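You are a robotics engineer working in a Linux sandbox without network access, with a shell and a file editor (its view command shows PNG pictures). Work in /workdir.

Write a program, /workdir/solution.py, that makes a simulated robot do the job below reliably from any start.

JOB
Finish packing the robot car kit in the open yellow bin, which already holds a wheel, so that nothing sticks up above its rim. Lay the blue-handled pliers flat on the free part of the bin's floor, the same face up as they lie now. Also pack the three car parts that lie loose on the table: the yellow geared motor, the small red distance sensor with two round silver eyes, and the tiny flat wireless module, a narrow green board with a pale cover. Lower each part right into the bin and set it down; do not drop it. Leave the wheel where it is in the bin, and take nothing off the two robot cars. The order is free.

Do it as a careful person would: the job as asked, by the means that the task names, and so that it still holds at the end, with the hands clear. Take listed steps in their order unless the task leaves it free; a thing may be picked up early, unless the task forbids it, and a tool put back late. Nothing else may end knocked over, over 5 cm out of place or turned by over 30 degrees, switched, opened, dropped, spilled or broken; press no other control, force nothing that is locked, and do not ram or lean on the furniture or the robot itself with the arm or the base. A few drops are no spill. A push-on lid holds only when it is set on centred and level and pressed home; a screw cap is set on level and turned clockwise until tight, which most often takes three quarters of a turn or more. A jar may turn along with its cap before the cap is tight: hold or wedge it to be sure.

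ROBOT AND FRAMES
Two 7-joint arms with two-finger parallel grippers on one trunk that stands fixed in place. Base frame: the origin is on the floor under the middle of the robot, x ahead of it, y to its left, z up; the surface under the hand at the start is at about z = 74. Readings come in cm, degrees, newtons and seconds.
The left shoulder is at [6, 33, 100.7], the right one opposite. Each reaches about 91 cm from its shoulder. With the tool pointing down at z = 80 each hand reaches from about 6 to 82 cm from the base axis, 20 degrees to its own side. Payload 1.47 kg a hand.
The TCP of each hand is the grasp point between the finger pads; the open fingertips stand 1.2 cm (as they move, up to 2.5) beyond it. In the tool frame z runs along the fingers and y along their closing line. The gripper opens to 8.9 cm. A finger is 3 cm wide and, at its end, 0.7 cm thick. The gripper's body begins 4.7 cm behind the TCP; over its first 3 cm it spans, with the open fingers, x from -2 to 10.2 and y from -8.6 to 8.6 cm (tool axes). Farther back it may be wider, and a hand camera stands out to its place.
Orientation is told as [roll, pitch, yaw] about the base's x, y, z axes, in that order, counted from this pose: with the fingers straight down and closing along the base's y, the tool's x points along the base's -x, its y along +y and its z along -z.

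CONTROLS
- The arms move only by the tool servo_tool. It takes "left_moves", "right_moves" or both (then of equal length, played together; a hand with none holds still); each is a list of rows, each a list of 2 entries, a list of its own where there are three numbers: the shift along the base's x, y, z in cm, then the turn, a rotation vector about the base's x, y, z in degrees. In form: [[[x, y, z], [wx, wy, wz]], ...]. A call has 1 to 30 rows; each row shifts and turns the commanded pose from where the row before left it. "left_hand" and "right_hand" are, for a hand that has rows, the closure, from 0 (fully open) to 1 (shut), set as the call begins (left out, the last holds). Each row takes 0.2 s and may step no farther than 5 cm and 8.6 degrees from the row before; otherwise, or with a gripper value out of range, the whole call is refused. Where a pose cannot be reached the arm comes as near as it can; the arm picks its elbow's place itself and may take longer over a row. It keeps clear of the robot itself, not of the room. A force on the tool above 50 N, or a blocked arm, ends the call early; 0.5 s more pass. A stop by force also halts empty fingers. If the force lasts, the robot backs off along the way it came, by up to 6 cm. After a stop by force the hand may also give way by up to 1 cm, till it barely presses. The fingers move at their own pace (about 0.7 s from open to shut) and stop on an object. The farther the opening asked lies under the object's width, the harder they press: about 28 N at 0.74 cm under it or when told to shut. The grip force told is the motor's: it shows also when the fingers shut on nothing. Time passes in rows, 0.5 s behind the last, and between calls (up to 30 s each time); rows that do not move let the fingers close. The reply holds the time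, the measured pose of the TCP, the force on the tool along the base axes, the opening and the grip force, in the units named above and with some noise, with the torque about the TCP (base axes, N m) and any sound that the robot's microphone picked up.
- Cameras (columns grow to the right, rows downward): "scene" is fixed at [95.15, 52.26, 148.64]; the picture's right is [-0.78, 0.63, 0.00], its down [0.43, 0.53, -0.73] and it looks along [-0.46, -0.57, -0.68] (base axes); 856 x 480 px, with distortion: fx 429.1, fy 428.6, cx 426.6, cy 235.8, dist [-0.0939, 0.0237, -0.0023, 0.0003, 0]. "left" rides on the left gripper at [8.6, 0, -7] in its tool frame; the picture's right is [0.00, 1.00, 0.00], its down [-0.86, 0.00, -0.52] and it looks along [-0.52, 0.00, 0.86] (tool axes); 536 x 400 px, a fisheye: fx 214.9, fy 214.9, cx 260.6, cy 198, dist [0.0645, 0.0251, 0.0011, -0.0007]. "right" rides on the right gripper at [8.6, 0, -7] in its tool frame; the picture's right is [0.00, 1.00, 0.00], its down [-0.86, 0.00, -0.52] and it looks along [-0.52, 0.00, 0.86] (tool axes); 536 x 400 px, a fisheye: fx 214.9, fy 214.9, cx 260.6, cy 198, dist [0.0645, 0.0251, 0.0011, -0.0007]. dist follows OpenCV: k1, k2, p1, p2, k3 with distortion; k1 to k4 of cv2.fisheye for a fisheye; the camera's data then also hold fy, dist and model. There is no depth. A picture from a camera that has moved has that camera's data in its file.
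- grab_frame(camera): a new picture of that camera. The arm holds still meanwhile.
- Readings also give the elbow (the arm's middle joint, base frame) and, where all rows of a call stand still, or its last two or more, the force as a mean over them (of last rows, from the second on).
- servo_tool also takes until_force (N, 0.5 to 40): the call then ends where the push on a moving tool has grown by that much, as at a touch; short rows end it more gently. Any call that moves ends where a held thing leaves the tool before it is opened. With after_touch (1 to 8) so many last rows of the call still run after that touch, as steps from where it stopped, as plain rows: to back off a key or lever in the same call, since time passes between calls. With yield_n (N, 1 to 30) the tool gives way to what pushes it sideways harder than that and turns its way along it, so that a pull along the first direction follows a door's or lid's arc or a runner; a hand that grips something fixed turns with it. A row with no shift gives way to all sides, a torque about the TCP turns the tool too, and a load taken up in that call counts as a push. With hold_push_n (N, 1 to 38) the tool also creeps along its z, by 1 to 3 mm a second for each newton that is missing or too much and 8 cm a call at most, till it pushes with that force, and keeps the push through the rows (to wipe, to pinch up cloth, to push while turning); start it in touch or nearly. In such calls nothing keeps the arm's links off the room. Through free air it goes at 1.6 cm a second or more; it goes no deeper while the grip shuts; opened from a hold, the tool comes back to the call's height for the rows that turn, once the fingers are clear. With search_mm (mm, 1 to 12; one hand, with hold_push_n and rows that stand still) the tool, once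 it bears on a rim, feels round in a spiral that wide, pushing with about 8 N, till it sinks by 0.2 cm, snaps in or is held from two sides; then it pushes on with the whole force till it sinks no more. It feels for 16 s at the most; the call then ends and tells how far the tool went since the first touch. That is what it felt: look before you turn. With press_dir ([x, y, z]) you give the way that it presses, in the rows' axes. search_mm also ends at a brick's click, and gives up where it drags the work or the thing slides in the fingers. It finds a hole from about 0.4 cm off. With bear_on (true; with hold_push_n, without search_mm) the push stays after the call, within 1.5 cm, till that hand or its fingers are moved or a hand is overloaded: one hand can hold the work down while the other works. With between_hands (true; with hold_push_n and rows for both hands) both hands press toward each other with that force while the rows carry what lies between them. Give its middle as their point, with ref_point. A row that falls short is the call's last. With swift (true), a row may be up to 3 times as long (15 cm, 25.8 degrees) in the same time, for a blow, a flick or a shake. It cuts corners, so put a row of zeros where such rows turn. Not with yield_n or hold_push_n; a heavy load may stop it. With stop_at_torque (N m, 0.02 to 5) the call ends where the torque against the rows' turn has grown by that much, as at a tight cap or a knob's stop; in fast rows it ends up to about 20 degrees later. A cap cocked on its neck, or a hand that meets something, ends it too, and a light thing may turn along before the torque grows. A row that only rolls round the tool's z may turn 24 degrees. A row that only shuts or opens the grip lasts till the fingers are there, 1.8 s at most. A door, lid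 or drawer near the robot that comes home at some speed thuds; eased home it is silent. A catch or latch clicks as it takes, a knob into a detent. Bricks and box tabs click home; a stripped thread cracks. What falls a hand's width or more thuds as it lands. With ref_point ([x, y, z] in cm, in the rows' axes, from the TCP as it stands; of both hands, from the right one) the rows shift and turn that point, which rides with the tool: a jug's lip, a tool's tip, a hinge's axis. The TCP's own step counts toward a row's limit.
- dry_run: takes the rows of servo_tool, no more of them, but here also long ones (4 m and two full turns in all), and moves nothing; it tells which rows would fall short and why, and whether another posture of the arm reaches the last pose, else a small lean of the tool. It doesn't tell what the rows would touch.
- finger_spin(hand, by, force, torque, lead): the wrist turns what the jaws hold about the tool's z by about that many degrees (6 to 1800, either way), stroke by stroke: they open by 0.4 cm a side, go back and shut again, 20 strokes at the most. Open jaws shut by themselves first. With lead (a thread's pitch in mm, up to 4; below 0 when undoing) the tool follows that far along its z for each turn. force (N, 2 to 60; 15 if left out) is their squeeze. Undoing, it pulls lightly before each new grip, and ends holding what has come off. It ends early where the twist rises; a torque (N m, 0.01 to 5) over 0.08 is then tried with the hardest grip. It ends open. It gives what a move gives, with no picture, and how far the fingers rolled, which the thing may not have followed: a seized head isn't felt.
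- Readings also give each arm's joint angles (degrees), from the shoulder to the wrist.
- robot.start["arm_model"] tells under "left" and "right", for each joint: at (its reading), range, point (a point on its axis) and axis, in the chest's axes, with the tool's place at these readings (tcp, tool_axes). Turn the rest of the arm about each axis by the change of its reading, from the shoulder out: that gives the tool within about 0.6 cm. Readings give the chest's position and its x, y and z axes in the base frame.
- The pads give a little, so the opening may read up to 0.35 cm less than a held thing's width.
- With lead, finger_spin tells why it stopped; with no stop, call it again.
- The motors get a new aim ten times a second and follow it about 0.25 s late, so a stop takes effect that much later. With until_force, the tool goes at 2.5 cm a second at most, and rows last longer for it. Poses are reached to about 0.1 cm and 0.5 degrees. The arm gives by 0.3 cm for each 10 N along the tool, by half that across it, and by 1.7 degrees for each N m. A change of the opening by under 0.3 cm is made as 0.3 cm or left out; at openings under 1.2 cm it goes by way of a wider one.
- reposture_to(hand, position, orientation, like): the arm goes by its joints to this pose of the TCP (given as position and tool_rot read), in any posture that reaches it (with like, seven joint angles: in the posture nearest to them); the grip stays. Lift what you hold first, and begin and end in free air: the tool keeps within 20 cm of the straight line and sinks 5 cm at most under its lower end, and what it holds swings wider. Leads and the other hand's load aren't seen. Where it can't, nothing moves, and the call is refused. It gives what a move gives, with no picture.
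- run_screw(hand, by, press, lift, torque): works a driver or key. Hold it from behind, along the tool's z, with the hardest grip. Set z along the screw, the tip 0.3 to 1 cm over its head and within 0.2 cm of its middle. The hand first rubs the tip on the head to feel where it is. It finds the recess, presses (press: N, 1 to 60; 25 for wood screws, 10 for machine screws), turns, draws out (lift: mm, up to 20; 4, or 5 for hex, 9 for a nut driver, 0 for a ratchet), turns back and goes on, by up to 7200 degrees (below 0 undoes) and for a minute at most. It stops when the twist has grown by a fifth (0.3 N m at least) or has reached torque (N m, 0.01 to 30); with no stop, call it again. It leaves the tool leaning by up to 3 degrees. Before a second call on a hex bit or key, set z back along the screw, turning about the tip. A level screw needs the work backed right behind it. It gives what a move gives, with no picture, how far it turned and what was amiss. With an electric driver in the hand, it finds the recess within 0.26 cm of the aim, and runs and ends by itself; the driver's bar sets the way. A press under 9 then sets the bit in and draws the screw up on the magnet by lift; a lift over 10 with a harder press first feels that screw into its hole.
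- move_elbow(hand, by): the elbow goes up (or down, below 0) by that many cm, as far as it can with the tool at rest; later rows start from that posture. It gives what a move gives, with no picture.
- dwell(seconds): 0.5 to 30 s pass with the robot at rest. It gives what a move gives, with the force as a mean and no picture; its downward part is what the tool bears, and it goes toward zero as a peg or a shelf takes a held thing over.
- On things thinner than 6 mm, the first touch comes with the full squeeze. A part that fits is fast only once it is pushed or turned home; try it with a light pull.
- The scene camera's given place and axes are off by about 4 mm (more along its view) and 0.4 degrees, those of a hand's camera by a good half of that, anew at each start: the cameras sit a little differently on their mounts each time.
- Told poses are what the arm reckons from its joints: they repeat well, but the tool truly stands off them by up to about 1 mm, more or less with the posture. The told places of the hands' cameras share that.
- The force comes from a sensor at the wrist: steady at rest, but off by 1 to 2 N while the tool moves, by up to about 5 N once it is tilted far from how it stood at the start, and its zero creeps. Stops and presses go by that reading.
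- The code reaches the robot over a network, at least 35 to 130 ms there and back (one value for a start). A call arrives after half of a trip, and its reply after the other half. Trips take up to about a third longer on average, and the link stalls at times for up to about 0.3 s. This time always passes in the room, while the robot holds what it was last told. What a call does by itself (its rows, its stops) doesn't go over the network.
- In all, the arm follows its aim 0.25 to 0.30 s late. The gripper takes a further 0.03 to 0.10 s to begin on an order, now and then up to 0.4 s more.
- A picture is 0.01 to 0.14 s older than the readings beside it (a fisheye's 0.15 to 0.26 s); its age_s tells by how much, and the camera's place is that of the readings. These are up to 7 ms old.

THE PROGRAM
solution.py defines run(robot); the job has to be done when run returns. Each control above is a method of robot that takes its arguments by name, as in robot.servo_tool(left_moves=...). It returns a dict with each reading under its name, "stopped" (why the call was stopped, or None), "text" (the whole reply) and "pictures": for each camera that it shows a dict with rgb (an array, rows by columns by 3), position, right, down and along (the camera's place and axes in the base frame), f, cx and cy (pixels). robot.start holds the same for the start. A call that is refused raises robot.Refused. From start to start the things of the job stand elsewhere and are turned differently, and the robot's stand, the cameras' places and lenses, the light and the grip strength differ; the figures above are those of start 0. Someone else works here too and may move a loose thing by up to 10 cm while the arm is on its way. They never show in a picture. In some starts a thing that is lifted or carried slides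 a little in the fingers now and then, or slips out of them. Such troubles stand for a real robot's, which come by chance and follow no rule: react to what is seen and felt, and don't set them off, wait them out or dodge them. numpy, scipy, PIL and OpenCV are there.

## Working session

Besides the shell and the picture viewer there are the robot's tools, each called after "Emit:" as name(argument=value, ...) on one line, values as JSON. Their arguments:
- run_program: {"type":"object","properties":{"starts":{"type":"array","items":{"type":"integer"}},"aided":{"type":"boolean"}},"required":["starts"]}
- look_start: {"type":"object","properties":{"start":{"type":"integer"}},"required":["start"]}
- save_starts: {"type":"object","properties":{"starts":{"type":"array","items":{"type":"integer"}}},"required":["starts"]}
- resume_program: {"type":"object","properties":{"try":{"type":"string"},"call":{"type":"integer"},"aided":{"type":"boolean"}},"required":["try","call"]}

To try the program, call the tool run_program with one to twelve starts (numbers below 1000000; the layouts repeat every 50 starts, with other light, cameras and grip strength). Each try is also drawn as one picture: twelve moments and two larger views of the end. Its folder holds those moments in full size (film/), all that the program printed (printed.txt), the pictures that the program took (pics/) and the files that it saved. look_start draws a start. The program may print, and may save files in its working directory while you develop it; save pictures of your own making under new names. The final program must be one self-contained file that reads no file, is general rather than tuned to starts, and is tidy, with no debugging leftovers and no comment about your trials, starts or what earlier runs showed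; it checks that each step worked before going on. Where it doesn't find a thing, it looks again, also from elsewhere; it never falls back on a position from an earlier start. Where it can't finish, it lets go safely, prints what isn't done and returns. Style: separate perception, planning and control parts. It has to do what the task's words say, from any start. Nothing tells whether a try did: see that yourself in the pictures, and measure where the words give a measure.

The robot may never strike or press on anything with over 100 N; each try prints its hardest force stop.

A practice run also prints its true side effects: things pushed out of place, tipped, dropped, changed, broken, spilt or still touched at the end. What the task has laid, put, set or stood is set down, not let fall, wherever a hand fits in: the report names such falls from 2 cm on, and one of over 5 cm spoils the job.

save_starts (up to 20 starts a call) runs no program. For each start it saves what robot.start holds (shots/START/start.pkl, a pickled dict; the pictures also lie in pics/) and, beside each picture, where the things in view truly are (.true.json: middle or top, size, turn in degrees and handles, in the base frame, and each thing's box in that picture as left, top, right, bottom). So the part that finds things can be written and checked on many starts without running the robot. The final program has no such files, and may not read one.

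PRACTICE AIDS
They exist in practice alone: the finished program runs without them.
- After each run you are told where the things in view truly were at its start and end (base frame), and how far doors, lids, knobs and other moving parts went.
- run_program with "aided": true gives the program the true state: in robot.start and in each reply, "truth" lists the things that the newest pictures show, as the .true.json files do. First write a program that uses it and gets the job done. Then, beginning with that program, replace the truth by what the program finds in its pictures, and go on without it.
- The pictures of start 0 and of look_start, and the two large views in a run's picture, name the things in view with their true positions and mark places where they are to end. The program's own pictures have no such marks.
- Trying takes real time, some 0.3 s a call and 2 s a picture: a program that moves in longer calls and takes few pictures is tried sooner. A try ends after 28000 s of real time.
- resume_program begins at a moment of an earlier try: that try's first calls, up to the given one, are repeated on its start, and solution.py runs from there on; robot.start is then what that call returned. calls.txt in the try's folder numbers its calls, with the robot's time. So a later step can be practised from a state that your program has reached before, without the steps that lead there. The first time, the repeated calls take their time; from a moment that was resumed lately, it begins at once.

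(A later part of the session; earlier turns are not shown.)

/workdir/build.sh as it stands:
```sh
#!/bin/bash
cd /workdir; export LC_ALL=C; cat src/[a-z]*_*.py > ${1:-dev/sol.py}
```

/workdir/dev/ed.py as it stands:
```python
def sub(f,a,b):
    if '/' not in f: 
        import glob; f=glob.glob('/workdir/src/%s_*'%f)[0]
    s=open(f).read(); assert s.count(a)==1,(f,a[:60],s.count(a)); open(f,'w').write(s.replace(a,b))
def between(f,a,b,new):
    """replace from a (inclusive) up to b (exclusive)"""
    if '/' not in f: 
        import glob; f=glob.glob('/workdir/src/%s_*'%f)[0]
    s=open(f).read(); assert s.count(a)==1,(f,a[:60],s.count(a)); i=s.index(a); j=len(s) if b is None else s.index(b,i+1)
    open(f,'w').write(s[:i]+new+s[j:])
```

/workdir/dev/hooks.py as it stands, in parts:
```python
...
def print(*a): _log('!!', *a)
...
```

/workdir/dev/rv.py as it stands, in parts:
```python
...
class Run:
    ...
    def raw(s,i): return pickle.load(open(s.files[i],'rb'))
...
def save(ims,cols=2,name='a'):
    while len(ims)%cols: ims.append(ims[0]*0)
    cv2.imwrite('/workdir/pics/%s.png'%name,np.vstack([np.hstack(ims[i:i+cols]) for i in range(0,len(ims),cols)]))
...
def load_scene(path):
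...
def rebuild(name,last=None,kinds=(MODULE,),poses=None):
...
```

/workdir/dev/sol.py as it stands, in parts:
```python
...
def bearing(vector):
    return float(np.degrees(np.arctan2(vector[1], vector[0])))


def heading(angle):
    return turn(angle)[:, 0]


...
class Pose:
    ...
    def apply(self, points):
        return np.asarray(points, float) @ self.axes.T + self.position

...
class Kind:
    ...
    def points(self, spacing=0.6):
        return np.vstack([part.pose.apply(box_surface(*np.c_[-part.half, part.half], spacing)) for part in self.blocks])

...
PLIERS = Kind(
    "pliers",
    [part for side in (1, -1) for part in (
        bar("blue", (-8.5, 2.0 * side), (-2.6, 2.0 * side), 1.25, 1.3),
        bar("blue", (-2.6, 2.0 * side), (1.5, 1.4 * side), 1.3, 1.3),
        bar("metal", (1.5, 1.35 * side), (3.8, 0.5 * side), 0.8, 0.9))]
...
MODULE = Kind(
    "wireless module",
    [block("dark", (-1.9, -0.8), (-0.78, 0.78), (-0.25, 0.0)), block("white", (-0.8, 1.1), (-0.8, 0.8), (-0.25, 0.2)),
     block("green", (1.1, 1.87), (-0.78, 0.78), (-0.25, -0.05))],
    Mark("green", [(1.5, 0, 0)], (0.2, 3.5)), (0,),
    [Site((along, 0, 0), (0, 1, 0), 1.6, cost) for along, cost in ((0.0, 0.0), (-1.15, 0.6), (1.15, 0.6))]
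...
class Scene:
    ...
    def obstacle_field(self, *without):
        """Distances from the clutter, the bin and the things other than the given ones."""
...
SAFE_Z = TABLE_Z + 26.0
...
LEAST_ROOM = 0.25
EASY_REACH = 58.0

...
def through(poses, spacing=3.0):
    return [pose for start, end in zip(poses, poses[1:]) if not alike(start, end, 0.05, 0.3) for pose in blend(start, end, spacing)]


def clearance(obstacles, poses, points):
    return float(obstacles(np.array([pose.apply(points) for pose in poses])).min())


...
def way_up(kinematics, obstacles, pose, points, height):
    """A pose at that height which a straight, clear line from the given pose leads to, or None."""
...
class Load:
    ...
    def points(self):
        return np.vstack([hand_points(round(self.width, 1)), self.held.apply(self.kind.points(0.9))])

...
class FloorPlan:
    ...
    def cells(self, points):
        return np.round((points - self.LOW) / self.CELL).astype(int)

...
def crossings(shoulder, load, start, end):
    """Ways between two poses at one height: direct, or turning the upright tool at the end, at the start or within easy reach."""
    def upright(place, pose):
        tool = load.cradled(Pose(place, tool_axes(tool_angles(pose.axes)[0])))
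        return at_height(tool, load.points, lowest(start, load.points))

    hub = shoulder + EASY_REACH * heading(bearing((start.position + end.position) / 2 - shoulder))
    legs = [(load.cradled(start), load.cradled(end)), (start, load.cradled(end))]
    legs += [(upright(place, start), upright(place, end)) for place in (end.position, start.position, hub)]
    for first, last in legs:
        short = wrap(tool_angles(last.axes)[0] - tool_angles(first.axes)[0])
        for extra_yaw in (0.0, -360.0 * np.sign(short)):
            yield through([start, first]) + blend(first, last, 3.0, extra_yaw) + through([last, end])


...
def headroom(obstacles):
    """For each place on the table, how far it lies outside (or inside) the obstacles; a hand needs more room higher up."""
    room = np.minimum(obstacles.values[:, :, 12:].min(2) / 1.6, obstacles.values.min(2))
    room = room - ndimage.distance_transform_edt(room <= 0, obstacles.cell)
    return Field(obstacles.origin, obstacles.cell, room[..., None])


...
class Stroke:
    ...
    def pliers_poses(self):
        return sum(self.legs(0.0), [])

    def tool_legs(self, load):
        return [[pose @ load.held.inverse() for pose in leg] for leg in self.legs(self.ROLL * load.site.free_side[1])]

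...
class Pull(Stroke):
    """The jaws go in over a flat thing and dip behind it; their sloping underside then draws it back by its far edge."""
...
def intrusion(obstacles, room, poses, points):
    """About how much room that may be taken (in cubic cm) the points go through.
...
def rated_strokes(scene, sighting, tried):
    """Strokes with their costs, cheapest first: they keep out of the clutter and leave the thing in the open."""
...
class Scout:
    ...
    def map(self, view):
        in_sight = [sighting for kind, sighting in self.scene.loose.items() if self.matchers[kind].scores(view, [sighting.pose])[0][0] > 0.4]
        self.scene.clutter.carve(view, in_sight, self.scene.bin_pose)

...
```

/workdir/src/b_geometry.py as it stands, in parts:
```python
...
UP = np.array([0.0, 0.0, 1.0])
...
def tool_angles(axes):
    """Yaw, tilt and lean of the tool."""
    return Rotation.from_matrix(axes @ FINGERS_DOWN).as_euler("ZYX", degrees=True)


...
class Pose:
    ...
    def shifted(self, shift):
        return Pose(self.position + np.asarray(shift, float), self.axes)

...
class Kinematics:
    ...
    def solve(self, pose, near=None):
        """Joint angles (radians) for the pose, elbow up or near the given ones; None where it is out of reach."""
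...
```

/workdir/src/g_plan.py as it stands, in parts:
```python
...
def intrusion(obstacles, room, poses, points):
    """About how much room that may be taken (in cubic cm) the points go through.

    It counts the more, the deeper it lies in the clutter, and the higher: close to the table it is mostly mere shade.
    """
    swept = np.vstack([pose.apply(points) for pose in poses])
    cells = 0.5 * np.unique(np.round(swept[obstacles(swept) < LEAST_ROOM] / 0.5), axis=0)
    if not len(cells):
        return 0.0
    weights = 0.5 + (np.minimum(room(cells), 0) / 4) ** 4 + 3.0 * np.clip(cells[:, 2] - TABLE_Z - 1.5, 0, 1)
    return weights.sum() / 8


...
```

View /workdir/runs/045_start257/film.png

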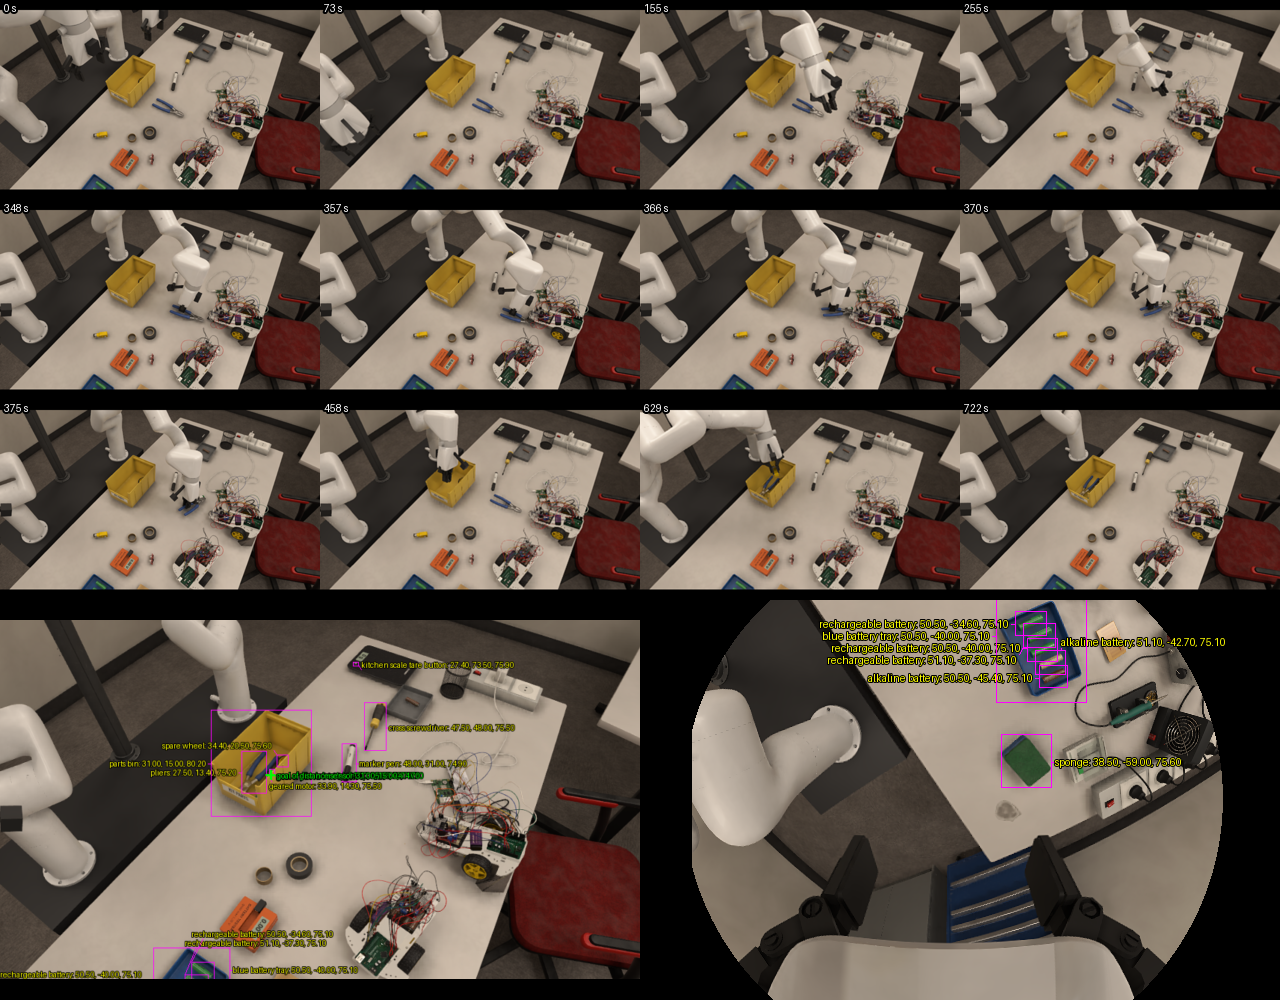

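```bash
cd /workdir && grep -v "measure_bin" runs/045_start76/log.txt | cut -c1-240 | sed -n 1,40p; cat dev/rv.py | head -70
```

```text
[ 43|38] survey [51.12  4.91] -0.5 true [51.0, 5.0] 0.0 wheel [3.5 5.5] wire 0.76 [83.94 -3.99] | plie 0.84 [66.16  1.66] | gear 0.70 [ 42.22 -11.89] | dist 0.88 [87.7   4.89]
[ 43|38] plan geared right site [0.5  0.   1.83] flip 1 skew 0 tilt 10 lean -10 play 1.0 strain 0.93 cost 1.66 lvl 0.4 -> [ 3.25 -1.  ] [180.  10.  -5.]
[231|106] plan wirele right site [0.  0.  3.8] flip -1 skew 0 tilt 40 lean 0 play 1.0 strain 2.08 cost 4.42 lvl 0.4 -> [ 2.5 -6.5] [140.  30.   5.]
[258|111]   setback it does not lie as it did in close_in
[258|111] !! wireless module: it does not lie as it did
[294|118] close_in #30 0.81 err [ 0.06 -0.13  0.  ] -1 tilt 1/0
[306|124] pinch w 1.40 held [2.14 1.59 3.81]
[306|124] !! RAKE l u-3 tilt 22 Sweep [0, 12, -1, 5.2, 60, 6, 6] from [87.7  4.9] to [78.1 12.6]
[311|125] carry w 1.36 q [ 42.  52. -24.  80.  34.  30.   2.] elbow z 115
[312|127]   held #31 w 1.36 err [0.28 2.33 1.36] -24 tilt 18/11
[312|127] measure_load err [-0.13  2.15  1.36] -24 tilt 18/11
[346|177] pushes [0. 0. 0. 0. 0. 0. 0. 0. 0. 0. 0. 0. 0. 0. 0. 0. 0. 0. 0. 0. 0. 0. 0.]
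[346|178] !! car moved max 0.0 end 0.0
[348|180]   held #32 w 1.36 err [-2.08  0.52  0.59] -26 tilt 6/11
[358|182] carry w 1.36 q [ 20.  64. -20.  49.  51.  79. -93.] elbow z 109
[365|185] lower True early 0.21 at [19.87  2.37  3.11] [94. 30. 12.] F [-0.2 -0.3 -1.5] w 1.36
[368|187] put_on_table 
[368|187] let_go 
[381|198] search #33-35 0.64 [79.21 14.14]
[381|198] plan distan left site [0.  0.  1.6] flip -1 skew 0 tilt 10 lean 10 play 1.0 strain 0.41 cost 1.01 lvl 0.4 -> [ 3.5  -3.75] [-170.   10.   10.]
[406|207] search #36-38 0.83 [80.14 -9.68]
[455|225] plan wirele right site [1.15 0.   1.6 ] flip -1 skew -15 tilt 20 lean 0 play 1.0 strain 2.10 cost 3.04 lvl 0.4 -> [ 3.25 -7.  ] [170.  20.  20.]
[481|231] close_in #45 0.89 err [ 0.02  0.07 -0.05] -2 tilt 0/0
[494|237] pinch w 1.64 held [-0.12 -0.01  2.84]
[499|238] carry w 1.64 q [ 72.  30. -36.  95. -12.  64.  58.] elbow z 124
[500|240]   held #46 w 1.64 err [-0.   -0.05 -0.  ] -3 tilt 17/18
[518|244] lower True early -0.18 at [ 3.25 -7.    3.7 ] [169.  20.  20.] F [ 0.5 -1.2  2.4] w 1.64
[529|251] confirm #47 True err [ 0.36  0.08 -0.05] 4 tilt 0/0 at [ 4.29 -7.86  0.65] bin [51.19  5.01] -0.8 true [51.1, 5.2] 0.0
[537|260] search #48-50 0.74 [68.97  3.47]
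[537|260] plan pliers left site [-2.    1.92  1.44] flip 1 skew 0 tilt 10 lean 0 play 0.6 strain 0.08 cost 1.56 lvl 0.4 -> [-1.    0.75] [90. 10. 10.]
[556|266] close_in #51 0.76 err [1.74 0.14 0.  ] -27 tilt 1/0
[568|272] pinch w 1.64 held [1.94 1.72 2.43]
[572|273] carry w 1.64 q [ 20.  16.   8. 106.  13.  64. -71.] elbow z 128
[573|275]   held #52 w 1.64 err [-0.14 -0.41 -0.05] -3 tilt 9/9
[587|279] lower True early -0.08 at [-0.75  0.75  3.39] [90. 10. 10.] F [-0.1 -0.3 -1.2] w 1.64
[598|286] confirm #53 True err [ 0.42 -0.33  0.  ] -0 tilt 1/0 at [-2.42 -1.5   1.2 ] bin [51.02  5.07] 0.0 true [51.1, 5.2] 0.0
[598|286] plan geared right site [0.5  0.   1.83] flip 1 skew 0 tilt 20 lean -10 play 1.0 strain 1.02 cost 2.31 lvl 0.4 -> [ 3. -1.] [140.  25.  -5.]
[615|292] close_in #54 0.80 err [0.   0.07 0.  ] -2 tilt 0/0
[628|298] pinch w 1.92 held [-0.98 -0.    2.21]
[631|299] carry w 1.92 q [ 22.  26.  28.  96. -43.  61. 108.] elbow z 125
import sys; sys.path.insert(0,'/workdir/dev'); sys.path.insert(0,'/workdir')
import numpy as np, cv2, glob, pickle, time
from cam import tile
import sol
from sol import *
np.set_printoptions(precision=2, suppress=True, linewidth=170)
class Run:
    def __init__(s,name):
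        s.dir=sorted(glob.glob('/workdir/runs/%s*'%name))[0]; s.files=sorted(glob.glob(s.dir+'/v*.pkl')); s.C={}
        P=[]
        for f in s.files[:14]:
            p=pickle.load(open(f,'rb'))
            if p['stage']=='survey': P.append(p)
        for h in('left','right'):
            Q=[p for p in P if p['hand']==h]
            s.C[h]=Camera(Q[0],Pose(*Q[0]['tool'])); s.C[h].calibrate(Q)
            if hasattr(s.C[h],'balance'): s.C[h].balance([(p,Pose(*p['tool']),p['w']) for p in Q])
    def raw(s,i): return pickle.load(open(s.files[i],'rb'))
    def view(s,i):
        p=s.raw(i); v=View(s.C[p['hand']],p,Pose(*p['tool']),p['w']); v.rgb=p['rgb']; v.w=p['w']; v.stage=p['stage']
        v.truth={t['name']:t for t in p['truth'] or []}; return v
    def stages(s): return [(i,s.raw(i)['stage']) for i in range(len(s.files))]
def bgr(v): return np.ascontiguousarray(v.rgb[...,::-1])
def dots(im,v,pts,col=(255,0,255),z=1):
    for q in v.pixels(pts): cv2.circle(im,tuple((q*z).round().astype(int)),0,col,-1)
    return im
def save(ims,cols=2,name='a'):
    while len(ims)%cols: ims.append(ims[0]*0)
    cv2.imwrite('/workdir/pics/%s.png'%name,np.vstack([np.hstack(ims[i:i+cols]) for i in range(0,len(ims),cols)]))
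from data import truepose, show
def parts(M,v,pose,on_table=True):
    g=M.outline((pose.position-v.pose.position)@pose.axes); out=[]
    for n,p in g.items():
        c=sample(v.layers,v.pixels(pose.apply(p)))
        out.append('%s %s bare %.2f fit %.2f'%(n,np.median(c[:,:3],0),np.maximum(c[:,3]-1,0).mean(),likeness(n if n not in('rim','halo') else 'pale',c).mean()))
    return '\n   '.join(out)
KN={k.name:k for k in KINDS}
def carried(R,i,v):
    l=R.raw(i)['load']; return l and Sighting(KN[l['kind']],v.tool@Pose(*l['held']),1)
def truebin(v):
    t=v.truth['parts bin']; return flat_pose(*t['centre'][:2],t['yaw']) if 'centre' in t else flat_pose(*t['top'][:2],t['yaw'])
import gzip
def load_scene(path):
    d=pickle.load(gzip.open(glob.glob('/workdir/runs/'+path)[0],'rb'))
    sc=Scene(Pose(*d['bin']),d['wheel']); c=sc.clutter
    c.solid=np.unpackbits(d['solid'])[:c.solid.size].reshape(c.solid.shape).astype(bool); c.table=d['table']
    sc.loose={KN[k]:Sighting(KN[k],Pose(*v),1) for k,v in d['loose'].items()}
    sc.packed={KN[k]:Pose(*v) for k,v in d['packed'].items()}
    K={h:Kinematics(d['start'],h) for h in('left','right')}
    r=d['readings']
    tools={h:Pose(np.array(r[h+'_position']),tool_axes(*r[h+'_tool_rot'][::-1])) for h in K}
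    joints={h:np.radians(r[h+'_joint angles']) for h in K}
    loads={h:Load(KN[l[0]],KN[l[0]].sites[l[1]],Pose(*l[2]),l[3],l[4]) for h,l in d['loads'].items()}
    return sc,K,tools,joints,loads
class FakeTeam: pass
def rebuild(name,last=None,kinds=(MODULE,),poses=None):
    R=Run(name); S=R.stages(); sv=[R.view(i) for i,s in S if s=='survey']
    sc=Scout(FakeTeam()); b=find_bin(sv); sc.scene=Scene(b,find_wheel(sv,b))
    for k in KINDS: sc.note(sc.sightings(k,sv),k.sure)
    for k,p in (poses or {}).items(): sc.scene.loose[k]=Sighting(k,p,1)
    for v in sv: sc.map(v)
    for k in KINDS:
        if k not in kinds and k is not SENSOR: sc.scene.loose.pop(k,None)
    for i,s in S:
        if s in('plan','search') and (last is None or i<=last): sc.map(R.view(i))
    return sc.scene,R
```

```bash
cd /workdir/dev && cat > t_v.py <<'E'
import sys
from rv import *
R=Run(sys.argv[1]); ims=[]
for i in map(int,sys.argv[2:]):
    im=np.ascontiguousarray(R.raw(i)['rgb'][...,::-1]); cv2.putText(im,str(i),(5,20),0,.7,(0,255,0),2); ims.append(im)
save(ims,3)
E
python3 t_v.py 045_start76 30 31 32 51 52 53
```

```text
(no output)
```

View /workdir/pics/a.png

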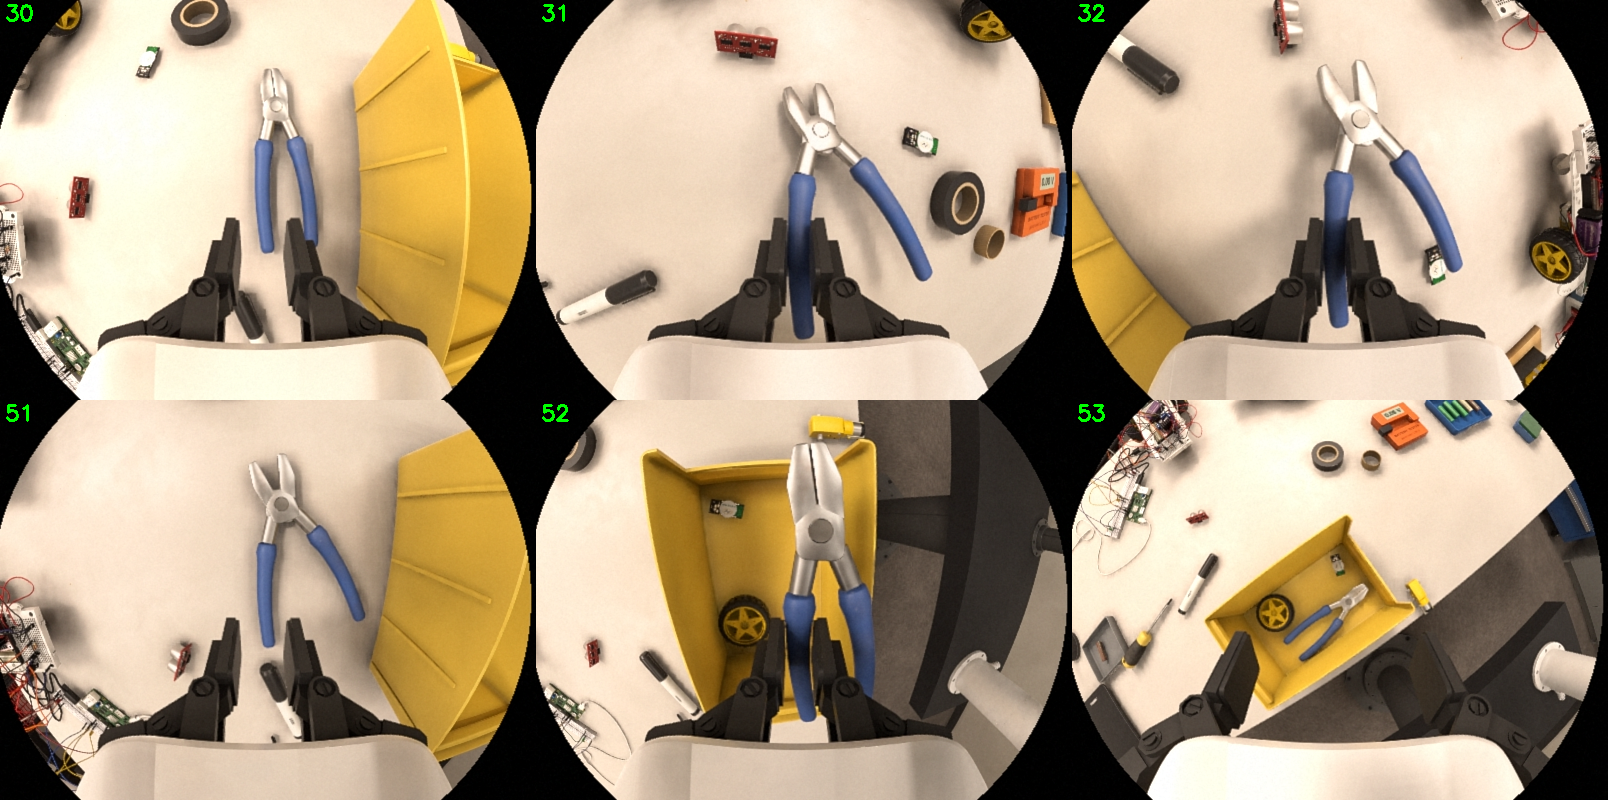

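```bash
cd /workdir/dev && cat t_rake2.py; ls ../runs/045_start178/*.gz; cat > t_r3.py <<'E'
from rv import *
sc,K,tools,joints,loads=load_scene('045_start178/scene144.gz')
R=Run('045_start178')
sc2,_=rebuild('045_start178',21,kinds=(MODULE,))
for name,s in(('dump',sc),):
    th=s.loose[MODULE]
    ob=s.obstacle_field(MODULE,PLIERS); room=headroom(ob); pts=PLIERS.points()
    rated=rated_strokes(s,th,[])
    seen=set()
    for c,st in rated:
        key=(type(st).__name__,st.course,getattr(st,'side',0))
        if key in seen: continue
        seen.add(key)
        P=st.pliers_poses()
        sw=np.vstack([p.apply(pts) for p in P]); cells=0.5*np.unique(np.round(sw[ob(sw)<LEAST_ROOM]/0.5),axis=0)
        h=cells[:,2]-74
        print('%.1f'%c,type(st).__name__,[v for v in vars(st).values() if isinstance(v,(int,float))],'intr %.0f'%intrusion(ob,room,P,pts),np.histogram(h,[-1,.75,1.25,1.75,2.25,2.75,3.25,9])[0])
        if len(seen)>12: break
E
python3 t_r3.py
```

```text
from t_rake import *
import sys
CASES2=[(n,l,p,MODULE) for n,l,p in CASES]+[('033_start21',None,None,MODULE),('033_start26',None,None,SENSOR),('035_start29',None,None,MODULE),('035_start28',21,None,MODULE),('037_start37',38,{MODULE:MODULE.resting(84.96,3.72,10,0)},MODULE)]
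if __name__=='__main__':
  for n,last,poses,kind in CASES2[int(sys.argv[1])::2]:
    sc=get(n,last,poses); m=sc.loose[kind]; t=time.time(); b=sc.bin_pose.position
    if kind is MODULE: sc.loose.pop(SENSOR,None)
    p,s=plan_rake(sc,m,K,[],[]); out='%s %s '%(n[4:],(m.pose.position-b)[:2].round(1))
    if p:
        g=p.grasp; ld=g.load(sc.loose[PLIERS].pose); ob=sc.obstacle_field(kind,PLIERS); H=headroom(ob)
        rooms=H(np.array([q.position for q in s.track])); pts=np.vstack([q.apply(PLIERS.points()) for q in s.pliers_poses()])
        out+='%s u%.0f v%+.0f f%d t%d %s| %s %s'%(p.hand[0],*g.site.point[:2],g.flip,g.tilt,'' if p.entry else 'MOVE ',type(s).__name__,[v for k,v in vars(s).items() if isinstance(v,(int,float))])
        out+=' | rooms %.1f min %.1f end %.1f pl %.1f intr %.0f hand %.1f caster %.1f end %s'%(rooms[0],rooms.min(),rooms[-1],H(pts).min(),intrusion(ob,H,s.pliers_poses(),PLIERS.points()),clearance(ob,sum(s.tool_legs(ld),[]),hand_points(1.4)),np.linalg.norm((pts-b)[:,:2]-[49,5.3],axis=1).min(),(s.track[-1].position-b)[:2].round(1))
    print(out,'%.0fs'%(time.time()-t),flush=True)
../runs/045_start178/scene144.gz
../runs/045_start178/scene333.gz
18.8 Pull [15, 18, 13, 10, 6] intr 68 [ 5 41 55 60 61 35  4]
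18.9 Pull [20, 18, 13, 9, 9] intr 69 [ 3 38 55 63 63 35  3]
19.1 Pull [10, 18, 13, 10, 6] intr 72 [ 7 44 61 62 62 39  4]
19.4 Pull [5, 18, 13, 11, 6] intr 74 [12 51 60 62 67 37  5]
19.7 Pull [0, 18, 13, 12, 6] intr 77 [13 47 58 62 67 40  8]
19.7 Sweep [40, 15, -1, 6.2, 40, 13, 6] intr 27 [59 87 62  0  0  0  0]
19.8 Sweep [60, 6, 1, 5.2, 20, 8, 9] intr 33 [60 97 74  0  0  0  0]
20.0 Sweep [30, 15, -1, 6.2, 60, 6, 6] intr 25 [57 85 55  0  0  0  0]
20.4 Pull [25, 12, 18, 9, 6] intr 77 [ 1 34 56 56 59 43 22]
21.0 Pull [50, 18, 13, 11, 6] intr 60 [ 0 46 61 62 53 22  0]
21.1 Pull [30, 9, 13, 9, 6] intr 67 [ 3 45 63 71 60 28  1]
21.1 Pull [45, 15, 13, 9, 6] intr 67 [ 0 48 67 69 59 25  1]
21.2 Pull [-5, 18, 13, 12, 6] intr 92 [18 48 62 73 77 49 14]
```

```bash
cd /workdir && sed -i 's/+ 3.0 \* np.clip(cells\[:, 2\] - TABLE_Z - 1.5, 0, 1)/+ 6.0 * np.clip(cells[:, 2] - TABLE_Z - 1.5, 0, 1)/' src/g_plan.py && ./build.sh && cd dev && (python3 t_rake2.py 0 & python3 t_rake2.py 1; wait)
```

```text
start1 [48.7 -0.8] l u-3 v+2 f-1 t-20 | Sweep [30, 15, -1, 6.2, 60, 6, 6] | rooms -2.2 min -2.9 end 5.1 pl -4.8 intr 16 hand 1.1 caster 2.9 end [34.5  3.2] 13s
start51 [48.5 -0.6] l u-3 v+2 f-1 t-20 | Sweep [30, 15, -1, 6.2, 60, 6, 6] | rooms -2.3 min -3.0 end 5.2 pl -4.9 intr 15 hand 1.4 caster 2.9 end [34.3  3.4] 13s
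start15 [50.4 -3. ] l u-3 v+2 f-1 t-20 | Pull [15, 15, 18, 7, 6] | rooms -1.4 min -1.4 end 5.5 pl -2.1 intr 39 hand 1.2 caster 7.2 end [35.9 -6.9] 10s
start65 [50.4 -3. ] l u-3 v+2 f-1 t-20 | Pull [15, 15, 18, 7, 6] | rooms -1.4 min -1.4 end 5.4 pl -2.1 intr 46 hand 1.2 caster 7.2 end [35.9 -6.9] 10s
start115 [50.3 -3. ] l u-3 v+2 f-1 t-20 | Pull [15, 15, 18, 7, 6] | rooms -1.3 min -1.3 end 5.4 pl -2.2 intr 48 hand 1.1 caster 7.3 end [35.9 -6.9] 9s
start101 [48.6 -0.6] l u-3 v+2 f-1 t-20 | Sweep [30, 15, -1, 6.2, 60, 6, 6] | rooms -2.3 min -2.8 end 5.1 pl -4.8 intr 15 hand 1.3 caster 2.9 end [34.3  3.3] 13s
start7 [44.7  3.4] l u-3 v+2 f-1 t0 | Sweep [30, 15, -1, 6.2, 60, 7, 6] | rooms -2.5 min -2.5 end 5.5 pl -5.1 intr 26 hand 1.4 caster 2.5 end [30.5  7.3] 8s
start21 [50.8 -4.7] l u-3 v-2 f1 t30 | Pull [-10, 18, 13, 9, 6] | rooms 0.9 min 0.8 end 6.3 pl -0.8 intr 22 hand 1.1 caster 7.3 end [33.  -1.5] 23s
start26 [37.  -0.3] l u-3 v+2 f1 t30 | Sweep [10, 9, -1, 5.2, 40, 8, 6] | rooms 2.1 min 2.0 end 5.1 pl -0.3 intr 0 hand 3.6 caster 10.4 end [30.2  6. ] 22s
start28 [50.  -1.3] l u-3 v+2 f1 t20 | Sweep [20, 12, -1, 6.2, 60, 6, 6] | rooms -2.5 min -3.4 end 2.2 pl -5.1 intr 23 hand 0.7 caster 2.7 end [38.7  2.9] 23s
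start29 [47.5 -9.1] l u-3 v-2 f-1 t-30 | Pull [-40, 15, 18, 6, 6] | rooms 0.3 min 0.3 end 4.2 pl -3.1 intr 0 hand 3.0 caster 9.4 end [36.   0.5] 30s
start37 [54.1  8.7] r u-6 v-2 f1 t48 MOVE | Pull [-25, 18, 13, 19, 6] | rooms -4.2 min -4.2 end 3.4 pl -7.7 intr 341 hand 0.0 caster 3.1 end [37.8 16.3] 12s
```

```bash
cd /workdir/dev && sed -n '/^class Kinematics/,$p' ../src/b_geometry.py; cat > t_r4.py <<'E'
from rv import *
sc,K,tools,joints,loads=load_scene('045_start129/scene205.gz')
ld=loads['left']; k=K['left']
st=Pull(sc.loose[MODULE],-40,15,18); st.run_up=st.run_out=6
goal=st.tool_legs(ld)[0][0].shifted(UP*2.5)
print(tools['left'].position,tool_angles(tools['left'].axes),np.degrees(joints['left']))
print(goal.position,tool_angles(goal.axes),np.degrees(k.solve(goal)))
ob=sc.obstacle_field()
top=way_up(k,ob,goal,ld.points,SAFE_Z); print(top.position,np.degrees(k.solve(top)))
print(np.degrees(k.limits) if hasattr(k,'limits') else vars(k).keys())
E
python3 t_r4.py; grep -n "^205\|^204\|^203" ../runs/045_start129/calls.txt | cut -c1-400
```

```text
class Kinematics:
    """One arm's chain, built from the robot's own model."""

    def __init__(self, start, hand):
        model = start["arm_model"][hand]
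        chest = Pose(np.array(start["chest position"]), np.array(start["chest axes"]).T)
        self.at = np.radians(model["at"])
        self.low, self.high = np.radians(model["range"]).T + [[0.06], [-0.06]]
        self.high[3] = min(self.high[3], np.radians(170))
        self.points = chest.apply(model["point"])
        self.axes = np.array(model["axis"]) @ chest.axes.T
        self.axes /= np.linalg.norm(self.axes, axis=1, keepdims=True)
        self.tool = chest @ Pose(np.array(model["tcp"]),
                                 Rotation.from_matrix(np.array(model["tool_axes"]).T).as_matrix())
        self.shoulder = self.points[0]

    def forward(self, joints):
        """The tool's pose, and a point on and the direction of each joint's axis."""
        rotation, shift = np.eye(3), np.zeros(3)
        points, axes = np.zeros((7, 3)), np.zeros((7, 3))
        for i, step in enumerate(Rotation.from_rotvec(self.axes * (joints - self.at)[:, None]).as_matrix()):
            points[i], axes[i] = rotation @ self.points[i] + shift, rotation @ self.axes[i]
            rotation = rotation @ step
            shift = points[i] - rotation @ self.points[i]
        return Pose(shift, rotation) @ self.tool, points, axes

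    def tracks(self, joints, poses):
        """Whether the arm can go through the poses without a jump of its joints or a straight wrist."""
        for pose in poses:
            last, joints = joints, self.solve(pose, joints)
            if joints is None or np.abs(joints - last).max() > 0.7 or joints[5] < 0.1:
                return False
        return True

    def elbow_up(self, pose):
        """Rough joint angles for a pose, with the elbow up."""
        azimuth = bearing(pose.position - 28 * pose.axes[:, 2] - self.shoulder)
        joints = np.array([np.radians(azimuth) * self.axes[0, 2], 0.3, 0.0, 1.6, 0.0, 1.2, 0.0])
        tool, _, axes = self.forward(joints)
        joints[6] = np.radians(wrap(tool_angles(pose.axes)[0] - tool_angles(tool.axes)[0])) * np.sign(axes[6, 2])
        return joints

    def solve(self, pose, near=None):
        """Joint angles (radians) for the pose, elbow up or near the given ones; None where it is out of reach."""
        joints = self.elbow_up(pose) if near is None else near
        for _ in range(40):
            joints = np.clip(joints, self.low, self.high)
            tool, points, axes = self.forward(joints)
            error = np.r_[pose.position - tool.position,
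                          20 * Rotation.from_matrix(pose.axes @ tool.axes.T).as_rotvec()]
            if np.linalg.norm(error) < 0.05:
                return joints
            jacobian = np.vstack([np.cross(axes, tool.position - points).T, 20 * axes.T])
            jacobian[:, 2] = 0.0
            step = np.linalg.solve(jacobian.T @ jacobian + 0.5 * np.eye(7), jacobian.T @ error)
            joints = joints + step * min(1.0, 0.4 / np.abs(step).max())
        return None

[ 57.97   4.92 102.91] [ 47.9 -29.9   0. ] [ 36.6  19.8   3.5  85.9 -32.2  75.6 -83.7]
[76.23 12.96 82.4 ] [-42.09 -12.02  15.29] [ 17.87  49.15   0.    73.91 -14.08  40.63 166.84]
[ 76.23  12.96 105.9 ] [ 18.84  46.21   0.    40.29  -9.66  76.65 159.23]
dict_keys(['at', 'low', 'high', 'points', 'axes', 'tool', 'shoulder'])
203:203 408.8 s servo_tool
204:204 412.6 s servo_tool
205:205 413.0 s grab_frame
```

```bash
cd /workdir/dev && cat >> t_r4.py <<'E'
print(np.degrees(k.low),np.degrees(k.high))
tool=tools['left']; pts=ld.points
start,end=(way_up(k,ob,p,pts,SAFE_Z) for p in(tool,goal))
for cr in crossings(k.shoulder,ld,start,end):
    poses=through([tool,start])+cr+through([end,goal]); j=joints['left']; why='ok'
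    for i,p in enumerate(poses):
        l,j=j,k.solve(p,j)
        if j is None or np.abs(j-l).max()>.7 or j[5]<.1: why='%d/%d %s %s q %s'%(i,len(poses),p.position,tool_angles(p.axes),np.degrees(l)); break
    print('%.1f'%clearance(ob,cr,pts),why)
E
python3 t_r4.py | tail -11
```

```text
[-171.56 -112.56 -171.56    0.44 -171.56  -91.56 -171.56] [171.56 114.56 171.56 170.   171.56 174.56 171.56]
7.2 16/29 [ 73.42  11.72 105.45] [-31.78 -14.91  24.35] q [  23.52   33.01    3.5    65.03  -28.64   68.52 -168.45]
7.2 7/54 [ 58.93   5.34 103.14] [ 49.99 -28.71  25.2 ] q [ 40.34  53.3    3.5   31.51 -35.28 117.04 -97.97]
6.9 14/28 [ 73.01  11.54 105.39] [-27.75 -15.35  19.92] q [  22.07   33.34    3.5    63.43  -22.7    69.13 -169.37]
7.2 6/50 [ 60.78   6.16 103.43] [ 89.15 -27.18   3.72] q [ 35.37  50.67   3.5   32.56 -26.72 112.23 -65.83]
5.2 3/31 [ 65.8    8.37 104.8 ] [ 47.71 -17.97  10.56] q [ 31.04  35.51   3.5   57.55 -24.67  91.13 -96.46]
7.0 3/53 [ 65.8    8.37 104.8 ] [ 47.71 -17.97  10.56] q [ 31.04  35.51   3.5   57.55 -24.67  91.13 -96.46]
7.2 5/35 [ 57.97   4.92 106.01] [ 47.58 -10.02  17.59] q [ 33.65  40.11   3.5   45.39 -18.   106.87 -97.41]
7.2 5/57 [ 57.97   4.92 106.01] [ 47.58 -10.02  17.59] q [ 33.65  40.11   3.5   45.39 -18.   106.87 -97.41]
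7.2 6/34 [ 59.69  10.77 106.61] [47.51 -6.05 21.11] q [  28.52   44.86    3.5    35.73  -16.76  114.36 -104.46]
7.2 6/56 [ 59.69  10.77 106.61] [47.51 -6.05 21.11] q [  28.52   44.86    3.5    35.73  -16.76  114.36 -104.46]
```

```bash
cd /workdir/dev && python3 - <<'E'
from ed import *
sub('g','EASY_REACH = 58.0','EASY_REACHES = (58.0, 48.0)')
sub('g','''    hub = shoulder + EASY_REACH * heading(bearing((start.position + end.position) / 2 - shoulder))
''','''    outward = heading(bearing((start.position + end.position) / 2 - shoulder))
    hubs = [end.position, start.position] + [shoulder + reach * outward for reach in EASY_REACHES]
''')
sub('g','for place in (end.position, start.position, hub)]','for place in hubs]')
E
cd .. && ./build.sh && cd dev && python3 t_r4.py | tail -4
```

```text
7.2 6/34 [ 59.69  10.77 106.61] [47.51 -6.05 21.11] q [  28.52   44.86    3.5    35.73  -16.76  114.36 -104.46]
7.2 6/56 [ 59.69  10.77 106.61] [47.51 -6.05 21.11] q [  28.52   44.86    3.5    35.73  -16.76  114.36 -104.46]
7.2 18/37 [ 50.68  15.41 107.22] [-35.04  -2.07  24.63] q [  29.56   -1.42    3.5   104.36  -25.15   78.68 -168.64]
7.2 41/59 [ 50.68  15.41 107.22] [-42.54  -2.07  24.63] q [ 27.47  -8.98   3.5  114.44 -24.12  65.95 169.25]
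```

```bash
cd /workdir && grep -A8 "close_in #28" runs/045_start265/log.txt | cut -c1-200; cd dev; python3 t_v.py 045_start265 28 29 30; cat ../src/bb_things.py
```

```text
[305|153] close_in #28 0.60 err [-0.09  0.01 -0.05] 0 tilt 0/0
[318|159] pinch w 1.60 held [1.1  0.   2.43]
[329|161] carry w 1.60 q [ 29. -28.  20. 156. -12.  34. -65.] elbow z 129
[330|163]   held #29 w 1.60 err [-0.03 -0.06 -0.05] -1 tilt 18/20
[330|163] measure_bin [31.08 15.09] -0.4 true [31.0, 15.0] 0.0
[330|163] !! load corrected by [-0.43 -0.46  0.25] 28.954284299391972
[345|167] lower True early -0.18 at [ 2.75 -7.    3.58] [ 60. -10. -20.] F [-0.5 -0.7 -0.5] w 1.60
[357|174] confirm #30 True err [ 0.22 -0.06 -0.05] -2 tilt 0/0 at [ 3.49 -8.03  0.65] bin [31.08 15.09] -0.4 true [31.0, 15.0] 0.0
[367|183] search #31-33 0.90 [52.33  9.64]

@dataclass
class Block:
    colour: str
    pose: Pose
    half: np.ndarray

    def distance(self, points):
        """Signed distance of points from the block."""
        beyond = np.abs(self.pose.inverse().apply(points)) - self.half
        return np.linalg.norm(np.maximum(beyond, 0), axis=-1) + np.minimum(beyond.max(-1), 0)


def block(colour, x, y, z):
    spans = np.array([x, y, z], float)
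    return Block(colour, Pose(spans.mean(1), np.eye(3)), np.ptp(spans, axis=1) / 2)


def bar(colour, a, b, width, height):
    """A block lying along the level line from a to b."""
    a, b = np.array(a, float), np.array(b, float)
    return Block(colour, Pose(np.r_[(a + b) / 2, 0.0], turn(bearing(b - a))),
                 np.array([np.linalg.norm(b - a), width, height]) / 2)


@dataclass
class Site:
    """A place to pinch a thing, in its own frame: the line to close along and the width met there.

    On one handle of the pliers, `free_side` points to the other handle. That side has to ride higher,
    or the hinge swings open.
    """
    point: tuple
    across: tuple
    width: float
    cost: float = 0.0
    free_side: tuple = None


@dataclass
class Mark:
    """A patch of colour that gives a thing away: where its middle may lie on the thing, and the range of its area."""
    colour: str
    points: list
    area: tuple


@dataclass(eq=False)
class Kind:
    """A thing to pack: coloured blocks about its middle, with x along its length.

    A match that scores `sure` or more is beyond doubt. The slot is the place in the bin that leaves room for
    the others, with x counted toward the wheel's side; for the pliers it is how far their front half may reach that way.
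    """
    name: str
    blocks: list
    mark: Mark
    rolls: tuple
    sites: list
    grain: float
    sure: float
    slot: tuple

    @functools.lru_cache(maxsize=None)
    def points(self, spacing=0.6):
        return np.vstack([part.pose.apply(box_surface(*np.c_[-part.half, part.half], spacing)) for part in self.blocks])

    def distance(self, points):
        return np.min([part.distance(points) for part in self.blocks], axis=0)

    def resting(self, x, y, yaw, roll, floor=TABLE_Z):
        """Its pose when it lies on a level surface, rolled about its length."""
        axes = turn(yaw, 0, roll)
        return Pose(np.array([x, y, floor - (self.points(20.0) @ axes[2]).min()]), axes)


PLIERS = Kind(
    "pliers",
    [part for side in (1, -1) for part in (
        bar("blue", (-8.5, 2.0 * side), (-2.6, 2.0 * side), 1.25, 1.3),
        bar("blue", (-2.6, 2.0 * side), (1.5, 1.4 * side), 1.3, 1.3),
        bar("metal", (1.5, 1.35 * side), (3.8, 0.5 * side), 0.8, 0.9))]
    + [block("metal", (3.5, 6.2), (-1.15, 1.15), (-0.8, 0.5)), block("metal", (6.2, 8.6), (-0.65, 0.65), (-0.4, 0.4))],
    Mark("blue", [(-3.5, 1.9, 0), (-3.5, -1.9, 0), (-3.5, 0, 0)], (4.0, 45.0)), (0,),
    [Site((along, out * side, 0), (splay * side, 1, 0), 1.44, cost, (0, -side, 0)) for side in (1, -1)
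     for along, out, splay, cost in ((-2.0, 1.92, 0.1, 0.0), (-3.2, 1.92, 0.1, 0.4), (-5.5, 2.0, 0.0, 2.5))],
    0.25, 0.77, (-1.0, 0.0))
MOTOR = Kind(
    "geared motor",
    [block("yellow", (-0.4, 3.15), (-0.92, 0.92), (-1.1, 1.1)), block("yellow", (-1.55, -0.4), (-0.9, 0.9), (-0.9, 0.9)),
     block("pale", (-2.6, -1.55), (-0.75, 0.75), (-0.9, 0.9)), block("dark", (-3.1, -2.6), (-0.75, 0.75), (-0.85, 0.85))],
    Mark("yellow", [(0.8, 0, 0)], (4.0, 22.0)), (0,),
    [Site((along, 0, 0), (0, 1, 0), 1.83, cost) for along, cost in ((0.5, 0.0), (1.8, 0.5), (-0.6, 0.6))]
    + [Site((0, 0, 0), (1, 0, 0), 6.35, 1.5)], 0.15, 0.58, (3.3, -0.3))
SENSOR = Kind(
    "distance sensor",
    [block("red", (-2.25, 2.25), (0.45, 0.65), (-1.05, 1.05))]
    + [block("metal", (middle - 0.72, middle + 0.72), (-0.8, 0.45), (-0.7, 0.7)) for middle in (-1.0, 1.0)],
    Mark("red", [(0, 0.55, 0)], (0.3, 14.0)), (17, 90, -90),
    [Site((0, 0, 0), (0, 1, 0), 1.6), Site((0, 0, 0), (0, 0, 1), 2.1), Site((0, 0.2, 0), (1, 0, 0), 4.5, 0.5)], 0.12, 0.74, (3.8, -4.2))
MODULE = Kind(
    "wireless module",
    [block("dark", (-1.9, -0.8), (-0.78, 0.78), (-0.25, 0.0)), block("white", (-0.8, 1.1), (-0.8, 0.8), (-0.25, 0.2)),
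     block("green", (1.1, 1.87), (-0.78, 0.78), (-0.25, -0.05))],
    Mark("green", [(1.5, 0, 0)], (0.2, 3.5)), (0,),
    [Site((along, 0, 0), (0, 1, 0), 1.6, cost) for along, cost in ((0.0, 0.0), (-1.15, 0.6), (1.15, 0.6))]
    + [Site((0, 0, 0), (1, 0, 0), 3.8, 0.8)], 0.12, 0.59, (3.8, -8.2))
KINDS = (MODULE, PLIERS, MOTOR, SENSOR)

# The bin, in a frame on the table under its middle; its low front faces -y.
RIM_HEIGHT = 12.3
FLOOR_HEIGHT = 0.4
BIN_FACES = {"side": (1, 0, 0, 7.8), "back": (0, 1, 0, 12.2), "front": (0, -1, 0, 12.2), "top": (0, 0, 1, 0), "foot": (0, 0, -1, 0)}
HALF_OUTLINE = [
    ((7.47, -11.74, 12.3), (7.47, 11.65, 12.3), "side", "top"), ((0, 11.65, 12.3), (7.47, 11.65, 12.3), "back", "top"),
    ((7.11, -11.01, 0), (7.11, 11.14, 0), "side", "foot"), ((0, 11.14, 0), (7.11, 11.14, 0), "back", "foot"),
    ((0, -11.01, 0), (7.11, -11.01, 0), "front", "foot"), ((7.11, 11.14, 0), (7.47, 11.65, 12.3), "side", "back"),
    ((7.11, -11.01, 0), (7.47, -11.74, 12.3), "side", "front"), ((0, -11.75, 6.36), (6.5, -11.75, 6.36), "front", "top"),
    ((6.5, -11.75, 6.36), (6.5, -11.74, 12.3), "front", "top")]
BIN_EDGES = np.array([np.multiply(edge[:2], [side, 1, 1]) for side in (1, -1) for edge in HALF_OUTLINE])
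BIN_EDGE_FACES = np.array([[np.multiply(BIN_FACES[face], [side, 1, 1, 1]) for face in edge[2:]]
                           for side in (1, -1) for edge in HALF_OUTLINE])
BIN_WALLS = [block("yellow", *spans) for spans in (
    ((6.85, 7.5), (-11.7, 11.7), (-1, 12.5)), ((-7.5, -6.85), (-11.7, 11.7), (-1, 12.5)),
    ((-7, 7), (11.0, 11.7), (-1, 12.5)), ((-7, 7), (9.3, 11.1), (9.5, 11.3)), ((-7, 7), (-11.7, -10.9), (-1, 6.8)),
    ((6.3, 7.2), (-11.7, -11.0), (-1, 12.5)), ((-7.2, -6.3), (-11.7, -11.0), (-1, 12.5)))]
WHEEL_RADIUS = 3.3
WHEEL_HEIGHT = 2.9
```

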